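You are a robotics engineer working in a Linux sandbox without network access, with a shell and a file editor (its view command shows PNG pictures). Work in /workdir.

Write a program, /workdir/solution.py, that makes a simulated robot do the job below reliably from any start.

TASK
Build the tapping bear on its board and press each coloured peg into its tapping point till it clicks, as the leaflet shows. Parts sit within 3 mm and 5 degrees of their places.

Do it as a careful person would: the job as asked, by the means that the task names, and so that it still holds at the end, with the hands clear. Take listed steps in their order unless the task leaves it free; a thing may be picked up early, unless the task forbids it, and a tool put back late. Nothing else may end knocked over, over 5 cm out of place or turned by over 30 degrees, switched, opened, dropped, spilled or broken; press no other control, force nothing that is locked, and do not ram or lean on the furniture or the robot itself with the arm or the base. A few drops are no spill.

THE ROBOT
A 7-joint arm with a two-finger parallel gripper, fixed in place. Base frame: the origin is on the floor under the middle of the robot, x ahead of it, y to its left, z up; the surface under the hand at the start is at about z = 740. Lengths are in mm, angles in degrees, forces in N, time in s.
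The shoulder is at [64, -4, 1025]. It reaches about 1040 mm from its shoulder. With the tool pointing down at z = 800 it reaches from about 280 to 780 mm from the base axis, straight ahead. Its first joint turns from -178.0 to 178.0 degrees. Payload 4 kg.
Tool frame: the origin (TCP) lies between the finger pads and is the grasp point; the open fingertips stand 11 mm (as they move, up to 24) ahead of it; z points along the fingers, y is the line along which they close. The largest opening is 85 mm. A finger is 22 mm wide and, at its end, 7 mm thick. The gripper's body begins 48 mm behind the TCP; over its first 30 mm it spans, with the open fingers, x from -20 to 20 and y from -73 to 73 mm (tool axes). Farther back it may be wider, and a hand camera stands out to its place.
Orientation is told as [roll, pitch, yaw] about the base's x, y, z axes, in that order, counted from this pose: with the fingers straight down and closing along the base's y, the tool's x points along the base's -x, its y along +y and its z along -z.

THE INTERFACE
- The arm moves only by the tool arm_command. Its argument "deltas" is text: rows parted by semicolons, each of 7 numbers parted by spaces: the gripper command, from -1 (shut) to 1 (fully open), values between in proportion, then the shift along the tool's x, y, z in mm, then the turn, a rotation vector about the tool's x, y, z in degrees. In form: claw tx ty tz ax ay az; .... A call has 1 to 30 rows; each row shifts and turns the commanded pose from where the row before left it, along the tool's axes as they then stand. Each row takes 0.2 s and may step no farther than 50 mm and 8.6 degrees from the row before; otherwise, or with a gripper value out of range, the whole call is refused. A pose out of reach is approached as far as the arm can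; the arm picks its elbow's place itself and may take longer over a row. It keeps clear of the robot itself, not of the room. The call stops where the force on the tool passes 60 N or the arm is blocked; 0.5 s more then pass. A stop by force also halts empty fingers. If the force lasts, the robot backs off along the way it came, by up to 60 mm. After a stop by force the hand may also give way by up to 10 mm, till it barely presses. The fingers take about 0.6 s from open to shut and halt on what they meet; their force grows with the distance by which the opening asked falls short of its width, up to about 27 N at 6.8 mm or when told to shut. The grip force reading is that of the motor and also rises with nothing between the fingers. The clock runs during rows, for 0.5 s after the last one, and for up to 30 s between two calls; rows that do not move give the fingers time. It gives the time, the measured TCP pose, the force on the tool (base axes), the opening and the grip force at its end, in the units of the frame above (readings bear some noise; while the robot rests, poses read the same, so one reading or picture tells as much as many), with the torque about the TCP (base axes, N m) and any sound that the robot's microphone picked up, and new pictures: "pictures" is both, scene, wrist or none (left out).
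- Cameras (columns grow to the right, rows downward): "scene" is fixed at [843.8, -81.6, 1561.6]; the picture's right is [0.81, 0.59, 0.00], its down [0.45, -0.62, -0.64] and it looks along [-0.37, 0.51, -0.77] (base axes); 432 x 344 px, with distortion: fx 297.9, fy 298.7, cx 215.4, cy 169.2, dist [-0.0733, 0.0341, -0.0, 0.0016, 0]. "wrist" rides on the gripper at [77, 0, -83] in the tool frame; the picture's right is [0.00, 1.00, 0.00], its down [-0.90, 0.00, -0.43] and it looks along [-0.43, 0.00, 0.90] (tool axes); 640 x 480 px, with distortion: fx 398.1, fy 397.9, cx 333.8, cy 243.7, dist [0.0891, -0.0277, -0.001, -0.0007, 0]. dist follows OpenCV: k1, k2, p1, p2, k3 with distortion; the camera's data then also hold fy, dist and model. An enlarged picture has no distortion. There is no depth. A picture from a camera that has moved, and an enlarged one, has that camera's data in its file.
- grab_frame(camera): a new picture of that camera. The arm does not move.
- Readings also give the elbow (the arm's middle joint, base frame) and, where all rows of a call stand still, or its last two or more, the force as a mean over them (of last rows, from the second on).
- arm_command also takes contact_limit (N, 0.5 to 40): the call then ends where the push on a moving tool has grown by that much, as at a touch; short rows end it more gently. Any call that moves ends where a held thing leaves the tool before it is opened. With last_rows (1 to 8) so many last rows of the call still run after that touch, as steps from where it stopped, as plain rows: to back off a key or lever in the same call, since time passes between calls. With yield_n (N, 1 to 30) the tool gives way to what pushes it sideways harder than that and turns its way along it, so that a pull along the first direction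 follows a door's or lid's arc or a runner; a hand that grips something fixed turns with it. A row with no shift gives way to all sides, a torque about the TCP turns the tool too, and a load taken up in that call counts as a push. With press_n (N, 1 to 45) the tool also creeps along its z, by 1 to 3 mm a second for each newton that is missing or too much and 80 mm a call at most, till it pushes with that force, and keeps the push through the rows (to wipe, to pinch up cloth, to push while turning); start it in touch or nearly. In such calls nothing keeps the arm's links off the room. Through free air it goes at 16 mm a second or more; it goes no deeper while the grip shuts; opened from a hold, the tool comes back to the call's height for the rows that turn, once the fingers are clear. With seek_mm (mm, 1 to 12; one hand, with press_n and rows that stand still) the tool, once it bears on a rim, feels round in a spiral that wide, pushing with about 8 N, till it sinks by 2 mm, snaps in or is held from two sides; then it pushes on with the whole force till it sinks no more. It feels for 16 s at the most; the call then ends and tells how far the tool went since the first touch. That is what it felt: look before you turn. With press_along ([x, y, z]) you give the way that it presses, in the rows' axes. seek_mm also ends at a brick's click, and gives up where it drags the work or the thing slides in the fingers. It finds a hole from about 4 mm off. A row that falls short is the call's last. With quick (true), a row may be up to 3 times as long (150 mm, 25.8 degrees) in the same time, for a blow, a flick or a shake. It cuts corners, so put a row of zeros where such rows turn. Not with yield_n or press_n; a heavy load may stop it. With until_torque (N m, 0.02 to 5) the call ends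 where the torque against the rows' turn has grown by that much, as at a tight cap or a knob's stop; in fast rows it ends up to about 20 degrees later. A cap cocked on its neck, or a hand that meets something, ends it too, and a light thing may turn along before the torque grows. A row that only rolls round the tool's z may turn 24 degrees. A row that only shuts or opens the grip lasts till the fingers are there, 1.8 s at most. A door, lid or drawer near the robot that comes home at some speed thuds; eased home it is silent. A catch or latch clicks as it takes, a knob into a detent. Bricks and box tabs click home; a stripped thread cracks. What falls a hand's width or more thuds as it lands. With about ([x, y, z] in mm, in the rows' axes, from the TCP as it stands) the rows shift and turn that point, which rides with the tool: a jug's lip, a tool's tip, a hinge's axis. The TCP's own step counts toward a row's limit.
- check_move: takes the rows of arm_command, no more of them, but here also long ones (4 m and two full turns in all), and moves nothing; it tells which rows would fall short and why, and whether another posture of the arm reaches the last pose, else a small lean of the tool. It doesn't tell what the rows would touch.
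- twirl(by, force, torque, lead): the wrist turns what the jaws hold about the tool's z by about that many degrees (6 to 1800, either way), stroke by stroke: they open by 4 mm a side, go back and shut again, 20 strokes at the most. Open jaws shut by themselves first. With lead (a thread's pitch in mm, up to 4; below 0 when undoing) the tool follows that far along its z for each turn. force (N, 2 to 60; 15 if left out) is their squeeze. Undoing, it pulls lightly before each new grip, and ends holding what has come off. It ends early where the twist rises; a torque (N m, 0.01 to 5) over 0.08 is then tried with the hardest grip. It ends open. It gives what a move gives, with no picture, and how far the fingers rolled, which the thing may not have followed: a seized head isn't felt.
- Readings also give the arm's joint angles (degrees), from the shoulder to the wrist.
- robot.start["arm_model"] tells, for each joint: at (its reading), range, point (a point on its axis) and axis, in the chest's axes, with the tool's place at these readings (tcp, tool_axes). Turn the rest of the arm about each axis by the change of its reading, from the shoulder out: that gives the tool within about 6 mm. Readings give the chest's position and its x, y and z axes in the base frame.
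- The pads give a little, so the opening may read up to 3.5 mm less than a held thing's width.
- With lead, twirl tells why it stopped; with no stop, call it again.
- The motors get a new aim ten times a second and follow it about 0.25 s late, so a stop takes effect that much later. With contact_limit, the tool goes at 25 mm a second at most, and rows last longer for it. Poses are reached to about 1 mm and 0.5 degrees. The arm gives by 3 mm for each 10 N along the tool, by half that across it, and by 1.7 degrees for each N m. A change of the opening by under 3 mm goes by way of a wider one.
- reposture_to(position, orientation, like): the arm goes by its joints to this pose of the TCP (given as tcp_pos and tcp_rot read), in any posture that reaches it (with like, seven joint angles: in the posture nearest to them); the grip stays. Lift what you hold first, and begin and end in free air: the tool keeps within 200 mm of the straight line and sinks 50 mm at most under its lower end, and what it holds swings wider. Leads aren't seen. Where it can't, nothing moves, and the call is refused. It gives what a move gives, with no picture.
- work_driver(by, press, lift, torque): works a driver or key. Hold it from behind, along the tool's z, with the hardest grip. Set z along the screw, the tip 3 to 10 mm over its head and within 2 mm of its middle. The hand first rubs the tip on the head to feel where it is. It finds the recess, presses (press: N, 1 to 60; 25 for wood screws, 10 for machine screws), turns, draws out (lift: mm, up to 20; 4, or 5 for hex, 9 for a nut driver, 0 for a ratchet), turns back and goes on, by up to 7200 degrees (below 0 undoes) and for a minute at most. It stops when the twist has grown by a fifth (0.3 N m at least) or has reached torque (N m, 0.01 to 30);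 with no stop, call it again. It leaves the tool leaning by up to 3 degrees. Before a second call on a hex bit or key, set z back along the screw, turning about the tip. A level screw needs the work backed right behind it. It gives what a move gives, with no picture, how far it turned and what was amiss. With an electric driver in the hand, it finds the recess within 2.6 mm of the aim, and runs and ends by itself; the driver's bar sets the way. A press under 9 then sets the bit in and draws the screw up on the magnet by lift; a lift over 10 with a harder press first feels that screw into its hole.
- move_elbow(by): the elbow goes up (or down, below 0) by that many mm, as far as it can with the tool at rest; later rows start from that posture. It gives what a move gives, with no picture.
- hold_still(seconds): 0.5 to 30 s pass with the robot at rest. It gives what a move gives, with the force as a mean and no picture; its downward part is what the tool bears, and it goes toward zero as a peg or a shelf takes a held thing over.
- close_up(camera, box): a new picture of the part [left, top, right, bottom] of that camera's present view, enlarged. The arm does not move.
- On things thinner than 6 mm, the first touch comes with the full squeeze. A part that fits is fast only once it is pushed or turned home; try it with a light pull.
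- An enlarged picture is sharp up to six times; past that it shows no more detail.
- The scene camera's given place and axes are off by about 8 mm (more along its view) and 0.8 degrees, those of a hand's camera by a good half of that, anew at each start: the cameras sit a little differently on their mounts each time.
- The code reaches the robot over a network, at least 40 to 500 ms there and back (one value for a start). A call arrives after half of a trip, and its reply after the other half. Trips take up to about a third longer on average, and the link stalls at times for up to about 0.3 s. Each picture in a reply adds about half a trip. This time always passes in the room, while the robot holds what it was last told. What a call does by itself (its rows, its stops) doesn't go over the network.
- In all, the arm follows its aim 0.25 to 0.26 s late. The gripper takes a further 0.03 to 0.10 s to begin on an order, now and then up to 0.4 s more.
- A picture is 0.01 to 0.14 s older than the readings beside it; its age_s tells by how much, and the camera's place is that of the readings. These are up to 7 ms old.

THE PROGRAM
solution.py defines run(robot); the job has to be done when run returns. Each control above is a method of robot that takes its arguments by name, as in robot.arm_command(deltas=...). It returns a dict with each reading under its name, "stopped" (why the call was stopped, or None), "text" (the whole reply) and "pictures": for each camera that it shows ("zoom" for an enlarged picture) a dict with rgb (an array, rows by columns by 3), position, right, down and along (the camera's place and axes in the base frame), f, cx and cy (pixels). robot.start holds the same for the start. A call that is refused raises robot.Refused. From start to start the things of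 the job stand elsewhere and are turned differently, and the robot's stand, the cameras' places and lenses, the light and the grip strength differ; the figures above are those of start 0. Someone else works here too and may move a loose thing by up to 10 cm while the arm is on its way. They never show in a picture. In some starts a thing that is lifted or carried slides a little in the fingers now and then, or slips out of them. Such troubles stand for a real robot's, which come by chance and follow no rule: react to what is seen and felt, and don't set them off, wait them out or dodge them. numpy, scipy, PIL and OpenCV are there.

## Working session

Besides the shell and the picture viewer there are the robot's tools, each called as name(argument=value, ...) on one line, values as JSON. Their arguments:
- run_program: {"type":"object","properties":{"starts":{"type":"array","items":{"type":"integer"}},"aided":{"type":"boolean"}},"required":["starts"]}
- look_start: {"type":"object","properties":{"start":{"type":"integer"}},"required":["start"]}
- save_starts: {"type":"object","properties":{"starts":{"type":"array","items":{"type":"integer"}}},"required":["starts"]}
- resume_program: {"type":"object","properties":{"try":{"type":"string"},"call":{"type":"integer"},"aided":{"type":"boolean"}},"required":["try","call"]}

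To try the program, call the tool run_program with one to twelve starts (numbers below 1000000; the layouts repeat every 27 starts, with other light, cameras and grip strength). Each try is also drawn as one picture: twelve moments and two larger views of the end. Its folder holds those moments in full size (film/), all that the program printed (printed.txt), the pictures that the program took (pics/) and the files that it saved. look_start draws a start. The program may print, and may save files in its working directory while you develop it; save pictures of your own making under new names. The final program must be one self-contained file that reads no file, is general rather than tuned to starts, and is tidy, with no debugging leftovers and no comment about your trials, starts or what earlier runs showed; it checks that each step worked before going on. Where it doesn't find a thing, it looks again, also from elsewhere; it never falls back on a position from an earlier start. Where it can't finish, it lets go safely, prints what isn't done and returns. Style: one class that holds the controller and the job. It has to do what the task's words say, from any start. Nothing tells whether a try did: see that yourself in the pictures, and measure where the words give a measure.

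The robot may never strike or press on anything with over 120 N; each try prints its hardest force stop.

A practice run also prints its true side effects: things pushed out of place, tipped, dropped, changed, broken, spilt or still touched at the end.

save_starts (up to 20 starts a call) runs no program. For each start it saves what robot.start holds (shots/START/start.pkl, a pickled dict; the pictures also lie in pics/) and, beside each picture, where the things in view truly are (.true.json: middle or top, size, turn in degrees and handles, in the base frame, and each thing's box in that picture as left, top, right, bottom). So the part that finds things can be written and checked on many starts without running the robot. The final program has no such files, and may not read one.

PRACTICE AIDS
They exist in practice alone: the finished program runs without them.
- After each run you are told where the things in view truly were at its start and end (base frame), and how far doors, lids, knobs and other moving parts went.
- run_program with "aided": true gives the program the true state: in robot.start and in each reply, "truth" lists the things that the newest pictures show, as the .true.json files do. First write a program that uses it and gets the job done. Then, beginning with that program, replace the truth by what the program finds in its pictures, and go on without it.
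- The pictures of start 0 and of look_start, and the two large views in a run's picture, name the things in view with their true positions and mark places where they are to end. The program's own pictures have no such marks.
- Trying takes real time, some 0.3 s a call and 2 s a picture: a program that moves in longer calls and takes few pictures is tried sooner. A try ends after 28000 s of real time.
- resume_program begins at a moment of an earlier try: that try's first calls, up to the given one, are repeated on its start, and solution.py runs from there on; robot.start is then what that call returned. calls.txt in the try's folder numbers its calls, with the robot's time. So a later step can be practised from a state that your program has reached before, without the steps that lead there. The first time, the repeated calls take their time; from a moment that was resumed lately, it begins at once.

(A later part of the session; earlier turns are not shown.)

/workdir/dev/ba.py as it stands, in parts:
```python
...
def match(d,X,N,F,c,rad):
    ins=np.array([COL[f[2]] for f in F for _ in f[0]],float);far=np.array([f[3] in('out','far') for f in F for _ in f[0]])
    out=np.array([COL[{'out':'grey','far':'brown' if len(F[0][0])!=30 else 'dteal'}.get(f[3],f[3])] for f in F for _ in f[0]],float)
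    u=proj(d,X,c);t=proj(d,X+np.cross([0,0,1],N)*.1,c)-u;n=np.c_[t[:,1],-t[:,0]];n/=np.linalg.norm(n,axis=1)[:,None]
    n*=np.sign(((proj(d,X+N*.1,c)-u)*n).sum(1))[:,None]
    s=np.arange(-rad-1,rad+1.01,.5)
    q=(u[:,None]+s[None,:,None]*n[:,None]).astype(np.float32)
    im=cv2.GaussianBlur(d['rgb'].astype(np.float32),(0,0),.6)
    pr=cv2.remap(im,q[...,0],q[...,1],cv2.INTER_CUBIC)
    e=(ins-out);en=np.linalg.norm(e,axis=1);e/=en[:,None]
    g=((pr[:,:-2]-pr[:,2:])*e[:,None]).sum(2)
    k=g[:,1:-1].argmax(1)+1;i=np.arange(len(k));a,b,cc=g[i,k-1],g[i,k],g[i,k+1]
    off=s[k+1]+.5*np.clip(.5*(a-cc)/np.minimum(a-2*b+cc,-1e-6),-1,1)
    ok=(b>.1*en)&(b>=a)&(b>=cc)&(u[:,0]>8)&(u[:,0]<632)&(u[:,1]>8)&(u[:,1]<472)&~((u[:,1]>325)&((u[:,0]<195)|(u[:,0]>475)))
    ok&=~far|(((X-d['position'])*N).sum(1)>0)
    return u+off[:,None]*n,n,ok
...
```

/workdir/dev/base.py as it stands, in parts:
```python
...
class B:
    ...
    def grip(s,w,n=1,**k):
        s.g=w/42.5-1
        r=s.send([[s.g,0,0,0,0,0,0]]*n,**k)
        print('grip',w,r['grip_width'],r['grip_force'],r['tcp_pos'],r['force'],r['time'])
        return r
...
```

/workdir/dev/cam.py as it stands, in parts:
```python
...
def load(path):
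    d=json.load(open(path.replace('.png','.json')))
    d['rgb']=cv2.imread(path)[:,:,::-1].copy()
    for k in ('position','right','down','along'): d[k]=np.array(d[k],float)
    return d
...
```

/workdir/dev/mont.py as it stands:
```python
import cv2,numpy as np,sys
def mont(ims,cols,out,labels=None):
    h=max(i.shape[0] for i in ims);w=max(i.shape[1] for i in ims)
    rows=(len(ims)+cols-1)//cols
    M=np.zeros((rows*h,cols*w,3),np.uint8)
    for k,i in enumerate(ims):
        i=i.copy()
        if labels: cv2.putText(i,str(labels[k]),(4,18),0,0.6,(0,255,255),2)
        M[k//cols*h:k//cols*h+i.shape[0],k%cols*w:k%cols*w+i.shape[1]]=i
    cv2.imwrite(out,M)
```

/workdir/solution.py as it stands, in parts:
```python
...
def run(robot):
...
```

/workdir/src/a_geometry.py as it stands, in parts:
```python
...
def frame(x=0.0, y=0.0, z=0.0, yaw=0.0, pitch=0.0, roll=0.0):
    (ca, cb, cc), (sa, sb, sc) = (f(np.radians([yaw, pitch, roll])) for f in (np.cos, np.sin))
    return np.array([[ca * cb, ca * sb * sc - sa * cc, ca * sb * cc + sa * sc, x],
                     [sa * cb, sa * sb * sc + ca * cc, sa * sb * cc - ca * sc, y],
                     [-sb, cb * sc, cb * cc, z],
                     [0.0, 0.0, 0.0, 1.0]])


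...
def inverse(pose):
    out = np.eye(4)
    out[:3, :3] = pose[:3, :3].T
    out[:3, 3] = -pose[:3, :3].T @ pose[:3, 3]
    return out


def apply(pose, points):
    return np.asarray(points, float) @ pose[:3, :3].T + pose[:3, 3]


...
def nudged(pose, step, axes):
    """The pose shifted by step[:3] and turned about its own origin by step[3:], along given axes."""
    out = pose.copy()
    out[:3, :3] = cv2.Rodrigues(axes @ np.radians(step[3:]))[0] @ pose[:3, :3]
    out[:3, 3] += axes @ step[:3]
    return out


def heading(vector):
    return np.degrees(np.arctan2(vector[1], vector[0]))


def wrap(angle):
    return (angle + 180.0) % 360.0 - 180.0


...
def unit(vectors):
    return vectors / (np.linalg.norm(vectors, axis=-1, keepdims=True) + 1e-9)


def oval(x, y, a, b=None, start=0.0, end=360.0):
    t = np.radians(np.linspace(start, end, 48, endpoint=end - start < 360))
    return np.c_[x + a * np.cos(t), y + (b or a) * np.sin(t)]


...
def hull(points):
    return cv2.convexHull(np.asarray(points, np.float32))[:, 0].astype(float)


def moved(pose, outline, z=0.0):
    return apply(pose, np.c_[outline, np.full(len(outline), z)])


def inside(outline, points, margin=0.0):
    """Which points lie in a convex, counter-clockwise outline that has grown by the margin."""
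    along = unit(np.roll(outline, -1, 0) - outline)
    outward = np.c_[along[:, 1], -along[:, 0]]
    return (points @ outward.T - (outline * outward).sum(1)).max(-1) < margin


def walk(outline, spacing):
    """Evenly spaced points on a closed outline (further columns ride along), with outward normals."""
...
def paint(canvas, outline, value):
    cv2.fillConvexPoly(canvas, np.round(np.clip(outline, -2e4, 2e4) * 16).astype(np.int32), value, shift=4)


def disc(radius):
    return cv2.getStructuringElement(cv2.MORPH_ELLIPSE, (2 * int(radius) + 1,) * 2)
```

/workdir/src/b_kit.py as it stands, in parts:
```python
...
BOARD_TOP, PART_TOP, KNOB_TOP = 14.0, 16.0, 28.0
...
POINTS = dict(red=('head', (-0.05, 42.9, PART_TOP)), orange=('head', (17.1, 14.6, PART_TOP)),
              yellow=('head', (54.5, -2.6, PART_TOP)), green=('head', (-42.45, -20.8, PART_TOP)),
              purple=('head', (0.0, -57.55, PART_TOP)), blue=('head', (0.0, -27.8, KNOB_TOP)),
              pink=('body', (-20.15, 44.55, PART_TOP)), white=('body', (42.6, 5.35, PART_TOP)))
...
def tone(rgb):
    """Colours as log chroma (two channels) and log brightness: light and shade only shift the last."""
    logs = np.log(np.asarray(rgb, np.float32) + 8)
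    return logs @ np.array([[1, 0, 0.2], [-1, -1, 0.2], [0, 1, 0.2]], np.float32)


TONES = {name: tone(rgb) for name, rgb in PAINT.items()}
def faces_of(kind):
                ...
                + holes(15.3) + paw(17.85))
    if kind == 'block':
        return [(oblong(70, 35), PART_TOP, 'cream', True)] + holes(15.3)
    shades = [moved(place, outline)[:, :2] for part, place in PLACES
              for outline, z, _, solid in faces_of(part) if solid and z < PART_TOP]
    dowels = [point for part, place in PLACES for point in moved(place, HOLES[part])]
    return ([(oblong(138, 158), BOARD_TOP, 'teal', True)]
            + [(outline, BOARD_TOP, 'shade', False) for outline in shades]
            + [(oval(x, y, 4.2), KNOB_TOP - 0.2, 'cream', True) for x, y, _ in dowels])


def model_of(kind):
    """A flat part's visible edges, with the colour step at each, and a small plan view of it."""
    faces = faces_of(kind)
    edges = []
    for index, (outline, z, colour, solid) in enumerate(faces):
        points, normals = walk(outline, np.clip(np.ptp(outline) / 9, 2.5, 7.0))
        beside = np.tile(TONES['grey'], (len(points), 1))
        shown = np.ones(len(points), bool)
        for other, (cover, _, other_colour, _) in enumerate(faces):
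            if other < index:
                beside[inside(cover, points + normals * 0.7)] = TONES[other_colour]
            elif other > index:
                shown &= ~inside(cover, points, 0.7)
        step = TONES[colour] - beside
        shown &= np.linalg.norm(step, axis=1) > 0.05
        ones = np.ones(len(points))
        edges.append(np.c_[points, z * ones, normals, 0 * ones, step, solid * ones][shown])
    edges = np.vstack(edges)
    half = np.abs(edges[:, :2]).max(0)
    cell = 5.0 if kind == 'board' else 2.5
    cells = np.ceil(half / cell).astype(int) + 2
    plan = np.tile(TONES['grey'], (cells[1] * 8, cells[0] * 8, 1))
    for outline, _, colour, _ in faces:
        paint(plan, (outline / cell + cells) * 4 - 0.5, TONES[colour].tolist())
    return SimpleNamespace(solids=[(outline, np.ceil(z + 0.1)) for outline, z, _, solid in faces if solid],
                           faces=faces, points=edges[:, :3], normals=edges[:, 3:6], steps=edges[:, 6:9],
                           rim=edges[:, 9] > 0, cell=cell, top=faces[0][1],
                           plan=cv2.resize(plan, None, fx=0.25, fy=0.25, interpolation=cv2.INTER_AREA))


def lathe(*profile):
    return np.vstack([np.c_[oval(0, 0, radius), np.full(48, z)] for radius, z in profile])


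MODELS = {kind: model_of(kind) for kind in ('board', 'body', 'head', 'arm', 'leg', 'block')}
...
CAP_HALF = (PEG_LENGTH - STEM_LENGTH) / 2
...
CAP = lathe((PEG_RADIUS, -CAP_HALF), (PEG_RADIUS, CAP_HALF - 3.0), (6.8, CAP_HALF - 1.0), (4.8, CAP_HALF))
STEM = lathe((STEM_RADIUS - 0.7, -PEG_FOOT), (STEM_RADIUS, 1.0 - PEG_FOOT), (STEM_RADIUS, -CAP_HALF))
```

View /workdir/dev/m1.png

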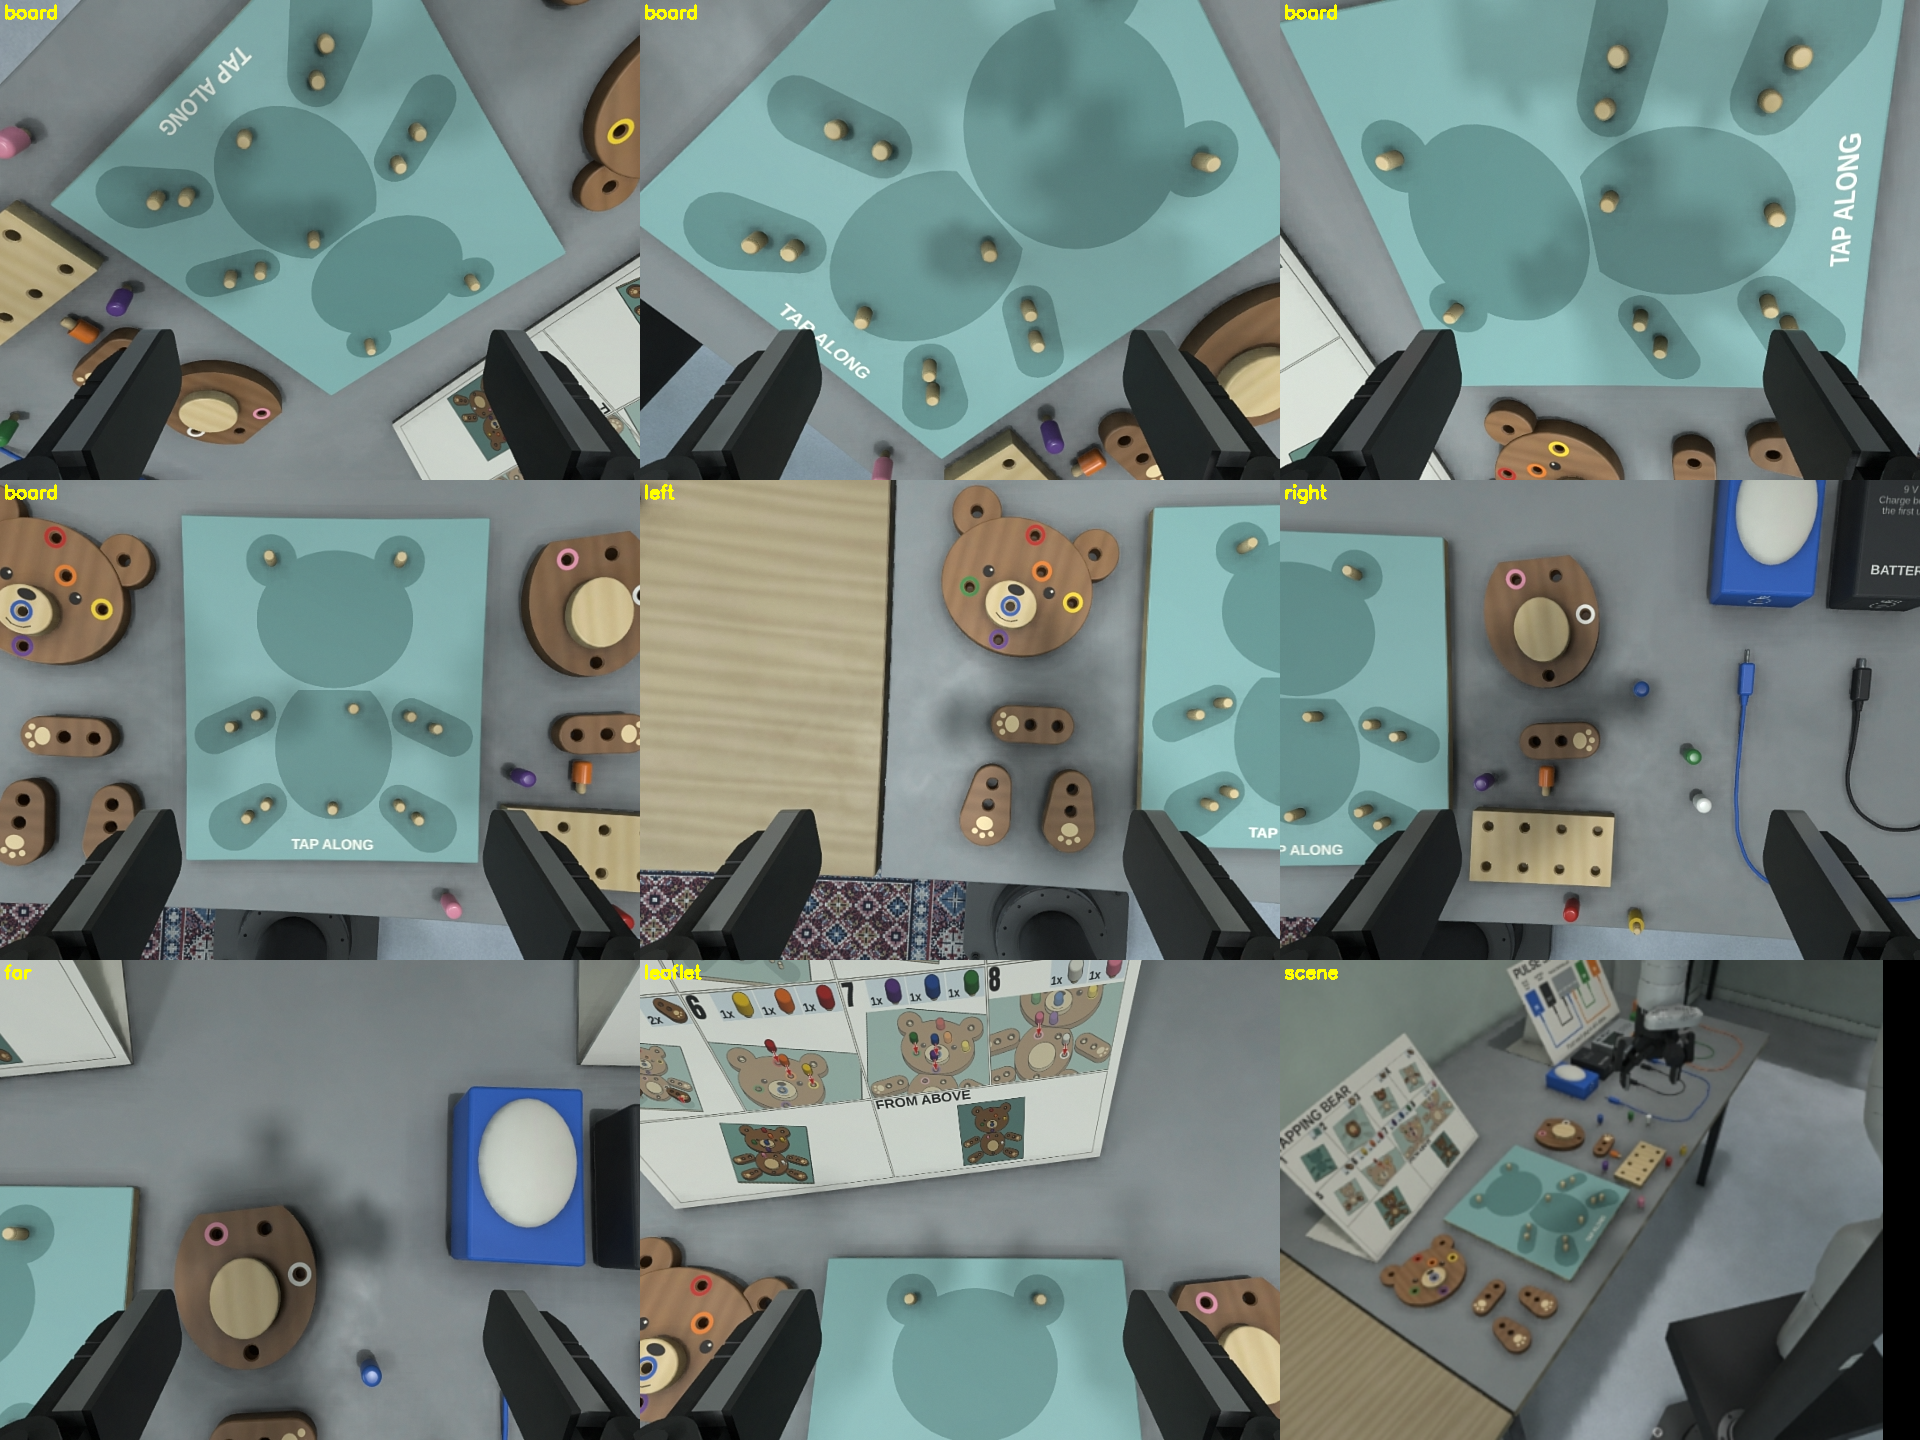

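```bash
cd /workdir && python - <<'E'
import re
s=open('src/b_kit.py').read()
old=s[s.index('def model_of(kind):'):s.index('def lathe(')]
new='''def model_of(kind):
    """A flat part's visible edges, with the colour step at each, and a small plan view of it."""
    faces = faces_of(kind)
    edges = []
    for index, (outline, z, colour, solid) in enumerate(faces):
        points, normals = walk(outline, np.clip(np.ptp(outline) / 9, 2.5, 7.0))
        beside = np.tile(TONES['grey'], (len(points), 1))
        foot = np.full(len(points), 0.9 if solid else z)
        shown = np.ones(len(points), bool)
        for other, (cover, height, other_colour, _) in enumerate(faces):
            if other < index:
                around = inside(cover, points + normals * 0.7)
                beside[around] = TONES[other_colour]
                foot[around] = height + 0.9 if solid else z
            elif other > index:
                shown &= ~inside(cover, points, 0.7)
        step = TONES[colour] - beside
        shown &= np.linalg.norm(step, axis=1) > 0.05
        edges.append(np.c_[points, 0 * foot + z, normals, 0 * foot, step, foot][shown])
    edges = np.vstack(edges)
    half = np.abs(edges[:, :2]).max(0)
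    cell = 5.0 if kind == 'board' else 2.5
    cells = np.ceil(half / cell).astype(int) + 2
    plan = np.tile(TONES['grey'], (cells[1] * 8, cells[0] * 8, 1))
    for outline, _, colour, _ in faces:
        paint(plan, (outline / cell + cells) * 4 - 0.5, TONES[colour].tolist())
    return SimpleNamespace(solids=[(outline, np.ceil(z)) for outline, z, _, solid in faces if solid],
                           points=edges[:, :3], normals=edges[:, 3:6], steps=edges[:, 6:9], feet=edges[:, 9],
                           cell=cell, top=np.ceil(faces[0][1]), radius=np.linalg.norm(edges[:, :2], axis=1).max(),
                           plan=cv2.resize(plan, None, fx=0.25, fy=0.25, interpolation=cv2.INTER_AREA))


'''
s=s.replace(old,new).replace("(oval(x, y, 4.2), KNOB_TOP - 0.2, 'cream', True)","(oval(x, y, 4.8), 27.1, 'cream', True)")
open('src/b_kit.py','w').write(s)
E
cat > src/c_hand.py <<'E'

# ---------------------------------------------------------------------------------------------
# The hand and the arm.
# ---------------------------------------------------------------------------------------------

TABLE = 740.0
SHOULDER = np.array([60.0, 0.0, 1025.0])
UPPER_ARM, FOREARM, WRIST_TO_TOOL = 420.7, 314.4, 309.5


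def fingertip(width):
    """How far the fingertips stand ahead of the tool point at this opening."""
    return np.sqrt(57.5 ** 2 - (width / 2 - 5.5) ** 2) - 33.2


def hand_boxes(width):
    """The hand as boxes in the tool frame, each as its ranges along x, y and z."""
    tip, pad = fingertip(width), width / 2
    finger = [((-11, 11), (pad, pad + 7), (tip - 38, tip)), ((-7.5, 7.5), (pad, pad + 14), (tip - 38, tip - 5.5)),
              ((-19, 19), (pad, pad + 17), (-60, tip - 37)), ((-14, 14), (pad, pad + 34), (-60, tip - 43))]
    return (finger + [(x, (-y[1], -y[0]), z) for x, y, z in finger]
            + [((-20, 20), (-75, 75), (-103, -46)), ((-45, 45), (-45, 45), (-330, -103)),
               ((-58, -28), (-20, 20), (-123, -86)), ((65, 99), (-15, 15), (-119, -85)),
               ((0, 78), (-46, 46), (-172, -138))])


def corners(box):
    return np.array(list(product(*box)), float)
E
cat > src/d_vision.py <<'E'

# ---------------------------------------------------------------------------------------------
# Seeing: things are found in a plan view and then fitted, edge by edge, in the picture itself.
# ---------------------------------------------------------------------------------------------

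FLAT = np.array([30.0, 30.0, 0.0, 0.0, 0.0, 30.0])
ANYHOW = np.array([30.0, 30.0, 15.0, 10.0, 10.0, 30.0])


def view_of(picture, mount, gains):
    told = np.eye(4)
    told[:3] = np.c_[picture['right'], picture['down'], picture['along'], picture['position']]
    rgb = np.asarray(picture['rgb'], np.float32)
    return SimpleNamespace(told=told, pose=told @ mount, rgb=rgb, tones=tone(rgb * gains),
                           focal=np.array([picture['f'], picture.get('fy', picture['f'])]),
                           centre=np.array([picture['cx'], picture['cy']]),
                           dist=np.array(picture.get('dist', np.zeros(5)), float),
                           free=np.ones(rgb.shape[:2], np.uint8))


def altered(view, **changes):
    return SimpleNamespace(**{**vars(view), **changes})


def project(view, points):
    x, y, z = np.moveaxis(apply(inverse(view.pose), points), -1, 0)
    x, y = x / np.maximum(z, 1.0), y / np.maximum(z, 1.0)
    k1, k2, p1, p2 = view.dist[:4]
    r2 = np.minimum(x * x + y * y, 1.6)
    swell = 1 + k1 * r2 + k2 * r2 * r2
    return np.stack([x * swell + 2 * p1 * x * y + p2 * (r2 + 2 * x * x),
                     y * swell + 2 * p2 * x * y + p1 * (r2 + 2 * y * y)], -1) * view.focal + view.centre


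def ground(view, pixels, height):
    """Where the rays of these pixels meet a level plane."""
    rays = cv2.undistortPoints(((np.reshape(pixels, (-1, 1, 2)) - view.centre) / view.focal), np.eye(3), view.dist)
    rays = np.c_[rays[:, 0], np.ones(len(rays))] @ view.pose[:3, :3].T
    return view.pose[:3, 3] + rays * ((height - view.pose[2, 3]) / np.minimum(rays[:, 2:], -0.05))


def sample(image, pixels, method=cv2.INTER_LINEAR):
    return cv2.remap(image, pixels.astype(np.float32), None, method)


def shown(view, pixels):
    return sample(view.free, np.reshape(pixels, (1, -1, 2)), cv2.INTER_NEAREST).reshape(pixels.shape[:-1]) > 0


def zoom(view, point):
    """Pixels per mm at this point."""
    return view.focal[0] / max(apply(inverse(view.pose), point)[2], 20.0)


def solids_of(kind, pose):
    """The thing as convex clouds of points."""
    if kind in POINTS:
        return [apply(pose, CAP), apply(pose, STEM)]
    return [np.vstack([moved(pose, outline), moved(pose, outline, top)]) for outline, top in MODELS[kind].solids]


def cover(view, canvas, clouds, value, margin=0):
    """Paints what these clouds of points hide in the view."""
    for cloud in clouds:
        if apply(inverse(view.pose), cloud)[:, 2].max() > 20:
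            outline = hull(np.clip(project(view, cloud), -5e3, 5e3))
            paint(canvas, outline, value)
            if margin:
                cv2.polylines(canvas, [np.round(outline).astype(np.int32)], True, value, 2 * int(margin) + 1)
    return canvas


def edges_of(view, kind, pose):
    """The edges that the thing turns to the camera: points and tangents in its frame, and colour steps."""
    eye = apply(inverse(pose), view.pose[:3, 3])
    if kind not in POINTS:
        model = MODELS[kind]
        points = model.points.copy()
        near = ((eye - points) * model.normals).sum(1) > 0
        points[near, 2] = model.feet[near]
        return points, np.cross([0, 0, 1], model.normals), model.steps
    front, back = ((STEM, CAP) if eye[2] < -CAP_HALF else (CAP, STEM))
    edges, screen = [], None
    for mesh in (front, back):
        pixels = project(view, apply(pose, mesh))
        order = cv2.convexHull(pixels.astype(np.float32), clockwise=True, returnPoints=False)[:, 0]
        rim, across = walk(np.c_[pixels[order], mesh[order]], 1.2 * zoom(view, pose[:3, 3]))
        tangents = np.c_[-across[:, 1], across[:, 0], np.zeros(len(rim))] @ (inverse(pose) @ view.pose)[:3, :3].T
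        steps = np.tile([float(mesh is CAP), float(mesh is STEM), 0.0], (len(rim), 1))
        keep = np.ones(len(rim), bool) if screen is None else ~inside(screen, rim[:, :2], 1.5)
        edges.append(np.c_[rim[:, 2:], tangents, steps][keep])
        screen = hull(pixels)
    edges = np.vstack(edges)
    return edges[:, :3], edges[:, 3:6], edges[:, 6:]


def match(view, kind, pose, reach):
    """Looks across each visible edge, up to `reach` mm to either side, for where it really lies."""
    points, tangents, steps = edges_of(view, kind, pose)
    pixels = project(view, apply(pose, points))
    along = unit(project(view, apply(pose, points + 0.2 * tangents)) - pixels)
    across = np.c_[-along[:, 1], along[:, 0]]
    keep = shown(view, pixels + 3 * across) & shown(view, pixels - 3 * across)
    if keep.sum() < 8:
        return None
    points, steps, pixels, across = points[keep], steps[keep], pixels[keep], across[keep]
    span = int(np.clip(reach * zoom(view, pose[:3, 3]), 2, 40))
    offsets = np.arange(-span - 3, span + 4)
    probes = pixels[:, None] + offsets[:, None] * across[:, None]
    profile = (sample(view.tones, probes) * (steps / (steps ** 2).sum(1)[:, None])[:, None]).sum(2)
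    fall = (profile[:, :-4] + profile[:, 1:-3] - profile[:, 3:-1] - profile[:, 4:]) / 2
    fall *= shown(view, probes[:, :-4]) & shown(view, probes[:, 4:])
    merit = np.minimum(fall, 0.8 + 0.1 * fall) * (1 - 0.4 * (offsets[2:-2] / (span + 1)) ** 2)
    merit[:, 1:-1] *= (fall[:, 1:-1] >= fall[:, :-2]) & (fall[:, 1:-1] >= fall[:, 2:])
    best = merit[:, 1:-1].argmax(1) + 1
    before, peak, after = (fall[np.arange(len(best)), best + k] for k in (-1, 0, 1))
    offset = offsets[best + 2] + np.clip((before - after) / (2 * (before - 2 * peak + after) - 1e-6), -0.5, 0.5)
    weights = np.clip((merit[np.arange(len(best)), best] - 0.12) / 0.25, 0, 1)
    return SimpleNamespace(points=points, pixels=pixels + offset[:, None] * across, across=across,
                           weights=weights, share=keep.mean())


def misses(view, found, pose):
    return ((project(view, apply(pose, found.points)) - found.pixels) * found.across).sum(1)


def solve(errors, weights, guess, freedom, tolerance):
    """Robust least squares; `freedom` is the spread of each unknown about zero (0 holds it fixed)."""
    guess, free = guess.copy(), np.flatnonzero(freedom)
    for _ in range(3):
        error = errors(guess)
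        slopes = np.stack([(errors(guess + 0.02 * axis) - error) / 0.02 for axis in np.eye(len(guess))[free]])
        weighted = slopes * weights / (1 + (error / tolerance) ** 2) ** 2
        guess[free] -= np.linalg.solve(weighted @ slopes.T + np.diag(freedom[free] ** -2),
                                       weighted @ error + guess[free] / freedom[free] ** 2)
    return guess


def fit(view, kind, pose, freedom=FLAT, axes=np.eye(3), reaches=(6, 4, 2, 1.2)):
    """The pose that fits the picture best, the share of its visible edges that agree, and the share in view."""
    step, scale = np.zeros(6), zoom(view, pose[:3, 3])
    for reach in reaches:
        found = match(view, kind, nudged(pose, step, axes), reach)
        if found is None:
            return SimpleNamespace(kind=kind, pose=pose, support=0.0, share=0.0)
        step = solve(lambda s: misses(view, found, nudged(pose, s, axes)), found.weights, step, freedom,
                     max(0.7 * reach * scale, 1.2))
    pose = nudged(pose, step, axes)
    agree = np.abs(misses(view, found, pose)) < max(0.9 * scale, 1.1)
    return SimpleNamespace(kind=kind, pose=pose, support=(agree * found.weights).mean(), share=found.share)


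def plan_view(view, height, cell, radius):
    """The picture laid on a level plane, and the place of its first cell."""
    rows, columns = view.free.shape
    spots = ground(view, corners(((0, columns), (0, rows))), height)[:, :2]
    low = np.maximum(spots.min(0), view.pose[:2, 3] - radius) - 40
    high = np.minimum(spots.max(0), view.pose[:2, 3] + radius) + 40
    x, y = np.meshgrid(np.arange(low[0], high[0], cell), np.arange(low[1], high[1], cell))
    pixels = project(view, np.dstack([x, y, 0 * x + height]))
    blur = max(0.4 * cell * view.focal[0] / (view.pose[2, 3] - height), 0.5)
    plan = sample(cv2.GaussianBlur(view.tones, (0, 0), blur), pixels)
    seen = sample(view.free, pixels, cv2.INTER_NEAREST) > 0
    plan[~seen] = [*TONES['grey'][:2], np.median(view.tones[::8, ::8, 2])]
    return plan, low


def spot_parts(view, kind, floor=TABLE, radius=450, count=4):
    """Poses at which a flat part may lie, the likeliest first."""
    model = MODELS[kind]
    plan, low = plan_view(view, floor + model.top, model.cell, radius)
    half = int(model.radius / model.cell) + 3
    plan = cv2.copyMakeBorder(plan, *[half] * 4, cv2.BORDER_REPLICATE)
    middle = (np.array(model.plan.shape[1::-1]) - 1) / 2
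    yaws, scores = np.arange(0, 360, 7.5), []
    for yaw in yaws:
        turn = cv2.getRotationMatrix2D(tuple(middle), -yaw, 1.0)
        turn[:, 2] += half - middle
        pattern = cv2.warpAffine(model.plan, turn, (2 * half + 1,) * 2, borderMode=cv2.BORDER_REPLICATE)
        mask = cv2.dilate((np.abs(pattern - TONES['grey']).sum(2) > 0.05).astype(np.uint8), disc(2))
        pattern = (pattern - pattern[mask > 0].mean(0)) * mask[..., None]
        if not scores:
            level = cv2.blur(plan, (2 * half + 1,) * 2)
            spread = cv2.blur((plan ** 2).sum(2), (2 * half + 1,) * 2) - (level ** 2).sum(2)
            spread = np.sqrt(np.maximum(spread[half:-half, half:-half], 0) + 0.03)
        scores.append(cv2.matchTemplate(plan, pattern, cv2.TM_CCORR) / np.linalg.norm(pattern) / spread)
    scores, poses = np.array(scores), []
    for _ in range(count):
        index, row, column = np.unravel_index(scores.argmax(), scores.shape)
        poses.append(frame(*(low + np.array([column, row]) * model.cell), floor, yaws[index]))
        near = np.abs(wrap(yaws - yaws[index])) < 25
        scores[near, max(row - 7, 0):row + 8, max(column - 7, 0):column + 9] = -np.inf
    return poses
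E
cat > dev/build.sh <<'E'
#!/bin/bash
cd /workdir
python - <<'P'
import glob
parts=[open(f).read().strip('\n') for f in sorted(glob.glob('src/*.py'))]
open('dev/sol.py','w').write('\n\n\n'.join(parts)+'\n')
P
E
chmod +x dev/build.sh; dev/build.sh
cat > dev/t1.py <<'E'
import pickle,sys,time,glob
sys.path.insert(0,'dev')
from sol import *
np.set_printoptions(precision=2,suppress=True,linewidth=160)
for s in range(30):
    st=pickle.load(open(f'shots/{s}/start.pkl','rb'))
    tr=json=__import__('json').load(open(f'shots/{s}/pics/000_scene.true.json'))['things']
    b=[t for t in tr if t['name']=='bear board']
    v=view_of(st['pictures']['scene'],np.eye(4),1.0)
    t=time.time()
    ps=spot_parts(v,'board',radius=1300,count=6)
    fs=[fit(v,'board',p,reaches=(14,8,5,4)) for p in ps]
    i=int(np.argmax([f.support*f.share for f in fs]));f=fs[i]
    print(s,i,f.pose[:2,3]-b[0]['centre'][:2] if b else None,round(wrap(heading(f.pose[:,0])-b[0]['yaw']),1) if b else None,np.array([f.support for f in fs]),round(f.share,2),round(time.time()-t,2))
E
python dev/t1.py
```

```text
0 0 [ 3.02 21.49] -0.1 [0.9  0.11 0.16 0.12 0.13 0.35] 1.0 3.44
1 0 [ 20.16 -34.4 ] -0.7 [0.43 0.28 0.14 0.18 0.15 0.14] 1.0 2.34
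2 0 [-14.87  -4.31] -1.1 [0.92 0.35 0.14 0.16 0.25 0.23] 1.0 2.85
3 0 [-4.28 11.45] -0.1 [0.92 0.14 0.14 0.19 0.16 0.15] 1.0 2.59
4 0 [ 2.48 10.96] 1.3 [0.56 0.26 0.09 0.17 0.09 0.09] 1.0 4.13
5 0 [20.32 26.71] 0.5 [0.75 0.11 0.35 0.09 0.08 0.09] 1.0 3.27
6 0 [  9.79 -21.33] -0.2 [0.35 0.15 0.22 0.14 0.14 0.16] 1.0 4.17
7 0 [-4.61 -0.36] 0.6 [0.71 0.25 0.09 0.07 0.14 0.15] 1.0 3.39
8 0 [ -4.02 -21.82] -0.1 [0.65 0.22 0.12 0.15 0.11 0.13] 1.0 3.38
9 0 [ 3.12 -9.28] 1.1 [0.67 0.14 0.15 0.18 0.16 0.16] 1.0 2.08
10 0 [-15.8    2.84] 1.0 [0.86 0.12 0.17 0.17 0.18 0.12] 1.0 2.17
11 0 [-12.42  16.27] -0.1 [0.84 0.15 0.27 0.17 0.13 0.15] 1.0 2.58
12 0 [12.48  7.01] 0.1 [0.79 0.31 0.08 0.09 0.07 0.12] 1.0 2.16
13 0 [-9.07 24.7 ] 0.6 [0.9  0.13 0.11 0.13 0.35 0.11] 1.0 2.83
14 0 [ 2.43 -5.07] -1.4 [0.86 0.36 0.07 0.04 0.23 0.04] 1.0 4.08
15 0 [-14.73  21.11] 1.0 [0.73 0.25 0.1  0.07 0.11 0.19] 1.0 2.45
16 0 [ 6.88 30.27] -0.2 [0.8  0.36 0.07 0.09 0.08 0.13] 1.0 3.81
17 0 [-10.55   7.23] -0.0 [0.87 0.1  0.08 0.26 0.09 0.1 ] 1.0 2.88
18 0 [-0.21 19.25] -0.6 [0.89 0.16 0.15 0.37 0.14 0.14] 1.0 3.16
19 0 [6.16 2.45] -0.8 [0.8  0.29 0.14 0.13 0.13 0.1 ] 1.0 2.15
20 0 [-5.62  6.43] -0.2 [0.83 0.28 0.19 0.21 0.2  0.23] 1.0 2.86
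21 0 [ 14.61 -14.84] -0.1 [0.72 0.16 0.24 0.16 0.16 0.2 ] 1.0 4.47
22 0 [-10.45  20.26] 0.3 [0.88 0.15 0.17 0.16 0.18 0.17] 1.0 2.26
23 0 [ 5.5  -4.81] -0.0 [0.72 0.26 0.14 0.16 0.16 0.12] 1.0 3.9
24 0 [-6.83 13.36] -0.9 [0.83 0.17 0.19 0.16 0.2  0.13] 1.0 3.4
25 0 [  5.63 -33.16] -0.3 [0.76 0.1  0.32 0.09 0.06 0.09] 1.0 1.99
26 0 [ -5.22 -16.73] 1.0 [0.68 0.23 0.1  0.11 0.15 0.1 ] 1.0 4.87
27 0 [10.89 -9.73] -0.2 [0.79 0.08 0.21 0.06 0.05 0.06] 1.0 2.6
28 0 [ 7.26 14.4 ] -0.5 [0.72 0.11 0.13 0.1  0.13 0.1 ] 1.0 4.27
29 0 [-16.64   9.11] 0.2 [0.84 0.27 0.17 0.13 0.09 0.12] 1.0 2.23
```

```bash
cd /workdir && cat >> src/d_vision.py <<'E'


def calibrate(views, board, mount):
    """The hand camera's true place on its mount, and the board's pose, from several views of the board."""
    freedom = np.array([5, 5, 6, 0.6, 0.6, 0.6, 50, 50, 0.3, 0, 0, 20.0])

    def guess(step):
        return mount @ nudged(np.eye(4), step[:6], np.eye(3)), nudged(board, step[6:], np.eye(3))

    def errors(step):
        camera, pose = guess(step)
        return np.concatenate([misses(altered(view, pose=view.told @ camera), found, pose)
                               for view, found in zip(views, matches)])

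    for view in views:
        view.board = fit(view, 'board', board, ANYHOW, reaches=(14, 10, 6, 3, 2))
    views = [view for view in views if view.board.support > 0.5]
    matches = [match(view, 'board', view.board.pose, 1.2) for view in views]
    step = np.zeros(12)
    for tolerance in (50, 10, 3, 1):
        step = solve(errors, np.concatenate([found.weights for found in matches]), step, freedom, tolerance)
    return *guess(step), len(views), np.median(np.abs(errors(step)))


def white_balance(view, board):
    """The gains that give the board its known colour."""
    spots = [(x, y) for x in np.arange(-125, 126, 10) for y in np.arange(-145, 146, 10)]
    pixels = project(view, moved(board, np.array(spots, float), BOARD_TOP))
    colours = sample(view.rgb, pixels[None])[0][shown(view, pixels)]
    gains = np.median(np.array(PAINT['teal']) / np.maximum(colours, 1), axis=0)
    return gains / gains[1]
E
dev/build.sh
cat > dev/off.py <<'E'
import pickle,sys,time,glob
sys.path.insert(0,'/workdir/dev')
from sol import *
from mont import mont
np.set_printoptions(precision=2,suppress=True,linewidth=170)
def toolof(r): return frame(*r['tcp_pos'],*r['tcp_rot'][::-1])@FINGERS_DOWN
def mk(r,mount=np.eye(4),gains=1.0,cam='wrist'):
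    v=view_of(r['pictures'][cam],mount,gains)
    cover(v,v.free,[apply(toolof(r),corners(b)) for b in hand_boxes(r['grip_width'])[:8]],0,4)
    return v
def draw(v,items,im=None,S=1):
    if im is None:
        im=np.ascontiguousarray(v.rgb[:,:,::-1].astype(np.uint8)); im[v.free==0]//=2; im[v.free==0,2]+=40
        im=cv2.resize(im,None,fx=S,fy=S)
    for k,p in items:
        pts,_,_=edges_of(v,k,p)
        for u in project(v,apply(p,pts)):
            u=(u+.5)*S-.5
            if 0<=u[0]<im.shape[1]-1 and 0<=u[1]<im.shape[0]-1: im[int(round(u[1])),int(round(u[0]))]=(0,255,255)
    return im
def truths(log):
    T={}
    for n,r in log:
        for t in (r['truth']['things'] if isinstance(r['truth'],dict) else r['truth']):
            T[(t['name'],tuple(t['centre']))]=t
    return list(T.values())
def setup(log):
    vs=[mk(r) for n,r in log if n=='board']
    b=[t for t in truths(log) if t['name']=='bear board'][0]
    f=max([fit(vs[0],'board',p,ANYHOW,reaches=(14,10,6,3,2)) for p in spot_parts(vs[0],'board')],key=lambda f:f.support*f.share)
    board=frame(*f.pose[:2,3],TABLE,heading(f.pose[:,0]))
    gains=white_balance(vs[0],f.pose)
    vs=[mk(r,gains=gains) for n,r in log if n=='board']
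    mount,board,n,res=calibrate(vs,board,np.eye(4))
    return mount,board,gains,n,res,b,vs
E
cat > dev/t2.py <<'E'
from off import *
cal={}
for d in ['runs/006_start0']+sorted(glob.glob('runs/007_*')):
    log=pickle.load(open(d+'/log.pkl','rb'))
    if isinstance(log,tuple): log=log[1]
    t=time.time()
    mount,board,gains,n,res,b,vs=setup(log)
    print(d[5:],n,round(res,2),mount[:3,3],np.degrees(cv2.Rodrigues(mount[:3,:3])[0].ravel()),board[:3,3]-[*b['centre'][:2],740],round(wrap(heading(board[:,0])-b['yaw']),2),gains,np.array([v.board.support for v in vs]),round(time.time()-t,1))
    cal[d]=(mount,board,gains)
pickle.dump(cal,open('dev/cal.pkl','wb'))
E
python dev/t2.py
```

```text
006_start0 7 0.25 [ 0.83 -2.71  6.02] [ 0.32 -0.19  0.02] [-0.88 -1.32 -0.  ] -0.27 [0.97 1.   1.01] [0.97 0.98 0.98 0.99 0.98 0.98 0.95] 3.4
007_start1 4 0.22 [-6.28  0.51 -2.31] [-0.82  0.42 -0.12] [-0.81 -0.03  0.  ] -0.09 [1.04 1.   0.95] [0.97 0.98 0.97 0.98] 1.7
007_start12 4 0.2 [ 2.7  -0.32  0.62] [-0.02  0.3   0.26] [-0.53  1.31  0.13] -0.36 [0.93 1.   0.97] [0.98 0.99 0.97 0.97] 1.6
007_start14 4 0.2 [-0.36 -1.59  4.9 ] [ 0.2   0.2  -0.52] [-0.62  0.49  0.11] -0.04 [1.04 1.   0.95] [0.96 0.98 0.96 0.97] 1.5
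007_start15 4 0.22 [ 0.31 -6.46 -2.13] [ 0.44  0.22 -0.15] [-0.59 -0.43 -0.03] 0.14 [1.02 1.   0.95] [0.98 0.98 0.96 0.98] 1.7
007_start17 4 0.21 [ 1.72 -1.96 -9.26] [-0.1   0.54 -0.06] [ 0.9  -0.28 -0.25] 0.11 [0.94 1.   0.98] [0.98 0.98 0.97 0.98] 1.6
007_start20 4 0.2 [ 0.35 -3.03  5.47] [ 0.12 -0.14 -0.2 ] [ 1.    0.34 -0.11] 0.4 [0.99 1.   0.92] [0.96 0.98 0.97 0.97] 1.9
007_start25 4 0.19 [ 4.18  1.48 -5.42] [-0.13 -0.22  0.53] [ 0.59 -0.81 -0.  ] -0.23 [1.02 1.   0.99] [0.97 0.97 0.96 0.96] 1.5
007_start3 4 0.2 [-3.38  1.86 -3.07] [ 0.06 -0.22  0.23] [0.01 0.02 0.12] -0.08 [1.11 1.   1.02] [0.97 0.98 0.96 0.96] 1.7
007_start4 4 0.21 [ 3.78 -6.95 -8.23] [-0.29  0.13  0.13] [ 0.85 -1.19  0.11] 0.7 [1.04 1.   0.94] [0.97 0.98 0.96 0.96] 1.9
007_start6 4 0.26 [ 3.94  3.7  -0.75] [ 0.32  0.37 -0.48] [ 0.23  0.05 -0.13] 0.49 [0.98 1.   1.02] [0.94 0.96 0.95 0.94] 1.5
007_start8 4 0.21 [-0.27  0.86  2.92] [0.36 0.1  0.23] [-0.87 -0.63  0.  ] 0.26 [1.03 1.   0.96] [0.97 0.98 0.96 0.98] 1.3
007_start9 4 0.19 [ 4.01 -1.97 -0.93] [-0.09  0.28  0.7 ] [-1.   -0.98  0.03] -0.07 [0.99 1.   0.98] [0.97 0.98 0.97 0.97] 1.2
```

```bash
cd /workdir && cat > dev/t3.py <<'E'
from off import *
cal=pickle.load(open('dev/cal.pkl','rb'))
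good=[];bad=[];ims=[]
for d in sorted(glob.glob('runs/007_*')):
    log=pickle.load(open(d+'/log.pkl','rb'))[1]
    mount,board,gains=cal[d];T=truths(log)
    t0=time.time()
    for n,r in log[3:7]:
        v=mk(r,mount,gains)
        for kind in ('body','head','arm','leg','block'):
            fs=[fit(v,kind,p) for p in spot_parts(v,kind,count=6 if kind in('arm','leg') else 3)]
            tt=[t for t in T if t['name'].endswith(kind)]
            for t in tt:
                P=frame(*t['centre'][:2],740,t['yaw'])
                ft=fit(v,kind,P)
                hit=[i for i,f in enumerate(fs) if gap(f.pose,P)<3 and (abs(wrap(heading(f.pose[:,0])-t['yaw']))<4 or kind=='block')]
                if ft.share>0.5:
                    f=fs[hit[0]] if hit else ft
                    good.append((kind,bool(hit),f.support,f.share))
                    if not hit or f.support<0.75: print('MISS',d[9:],n,kind,hit,round(ft.support,2),round(ft.share,2),round(f.support,2))
            for f in fs:
                if f.share>0.5 and not any(gap(f.pose,frame(*t['centre'][:2]))<3 and (abs(wrap(heading(f.pose[:,0])-t['yaw']))<4 or kind=='block') for t in tt):
                    bad.append((kind,f.support))
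                    if f.support>0.6: print('FALSE',d[9:],n,kind,round(f.support,2),round(f.share,2),min((round(gap(f.pose,frame(*t['centre'][:2])),1),t['name'],round(wrap(heading(f.pose[:,0])-t['yaw']))) for t in T))
    print(d,round(time.time()-t0,1))
for k in ('body','head','arm','leg','block'):
    print(k,np.percentile([g[2] for g in good if g[0]==k],[0,10,50,100]),np.percentile([g[1] for g in bad if g[0]==k],[50,90,100]))
E
python dev/t3.py
```

```text
Still running in the background as job /tmp/bash_jobs.1000/17fe827fd723 (pid 1825).
```

```bash
cat /tmp/bash_jobs.1000/17fe827fd723/stdout | tail -30; top -bn1 | head -12
```

```text
top - 19:37:17 up 37 min,  0 users,  load average: 1.53, 1.08, 0.66
Tasks: 76 total, 2 running, 74 sleep, 0 d-sleep, 0 stopped, 0 zombie
%Cpu(s): 50.0 us,  2.3 sy,  0.0 ni, 43.2 id,  2.3 wa,  0.0 hi,  0.0 si,  2.3 st 
MiB Mem :   3991.8 total,   3468.1 free,    402.2 used,    338.9 buff/cache     
MiB Swap:      0.0 total,      0.0 free,      0.0 used.   3589.5 avail Mem 

  PID USER      PR  NI    VIRT    RES    SHR S  %CPU  %MEM     TIME+ COMMAND
 1828 agent     20   0  608584 152596  50064 R 103.7   3.7  10:01.66 python3.13
  438 root      20   0   23796  18056   5540 S   4.9   0.4   0:12.49 python3.13
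    1 root      10 -10   67852  13376   9996 S   0.0   0.3   0:13.99 process_a+
    2 root      20   0       0      0      0 S   0.0   0.0   0:00.00 kthreadd
    3 root      20   0       0      0      0 S   0.0   0.0   0:00.00 pool_work+
```

```bash
kill -- -$(cat /tmp/bash_jobs.1000/17fe827fd723/pid); cd /workdir && cat > dev/t4.py <<'E'
from off import *
import cProfile,pstats
cal=pickle.load(open('dev/cal.pkl','rb'))
d='runs/007_start14'
log=pickle.load(open(d+'/log.pkl','rb'))[1]
mount,board,gains=cal[d]
def go():
    v=mk(log[4][1],mount,gains)
    print(plan_view(v,756,2.5,450)[0].shape)
    for kind in ('body','head','arm'):
        fs=[fit(v,kind,p) for p in spot_parts(v,kind)]
        print([(round(f.support,2),round(f.share,2)) for f in fs])
cProfile.run('go()','/tmp/p');pstats.Stats('/tmp/p').sort_stats('tottime').print_stats(8)
print(cv2.__version__,cv2.getNumThreads())
E
timeout 100 python dev/t4.py
```

```text
(319, 325, 3)
[(np.float64(0.16), np.float64(1.0)), (np.float64(0.08), np.float64(1.0)), (np.float64(0.12), np.float64(1.0)), (np.float64(0.12), np.float64(1.0))]
[(np.float64(0.93), np.float64(1.0)), (np.float64(0.1), np.float64(0.96)), (np.float64(0.07), np.float64(0.98)), (np.float64(0.17), np.float64(1.0))]
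[(np.float64(1.0), np.float64(1.0)), (np.float64(0.37), np.float64(1.0)), (np.float64(0.63), np.float64(1.0)), (np.float64(0.6), np.float64(1.0))]
Mon Dec 21 19:37:47 2026    /tmp/p

         58823 function calls in 11.800 seconds

   Ordered by: internal time
   List reduced from 178 to 8 due to restriction <8>

   ncalls  tottime  percall  cumtime  percall filename:lineno(function)
      144   10.658    0.074   10.658    0.074 {matchTemplate}
      286    0.414    0.001    0.414    0.001 {built-in method numpy.array}
      696    0.131    0.000    0.222    0.000 /workdir/dev/sol.py:289(project)
        3    0.089    0.030   11.358    3.786 /workdir/dev/sol.py:432(spot_parts)
        1    0.066    0.066    0.099    0.099 /workdir/dev/sol.py:274(view_of)
     1504    0.060    0.000    0.061    0.000 /workdir/dev/sol.py:37(apply)
     1206    0.048    0.000    0.048    0.000 {method 'reduce' of 'numpy.ufunc' objects}
        1    0.028    0.028    0.030    0.030 /workdir/dev/sol.py:146(tone)


4.12.0 2
```

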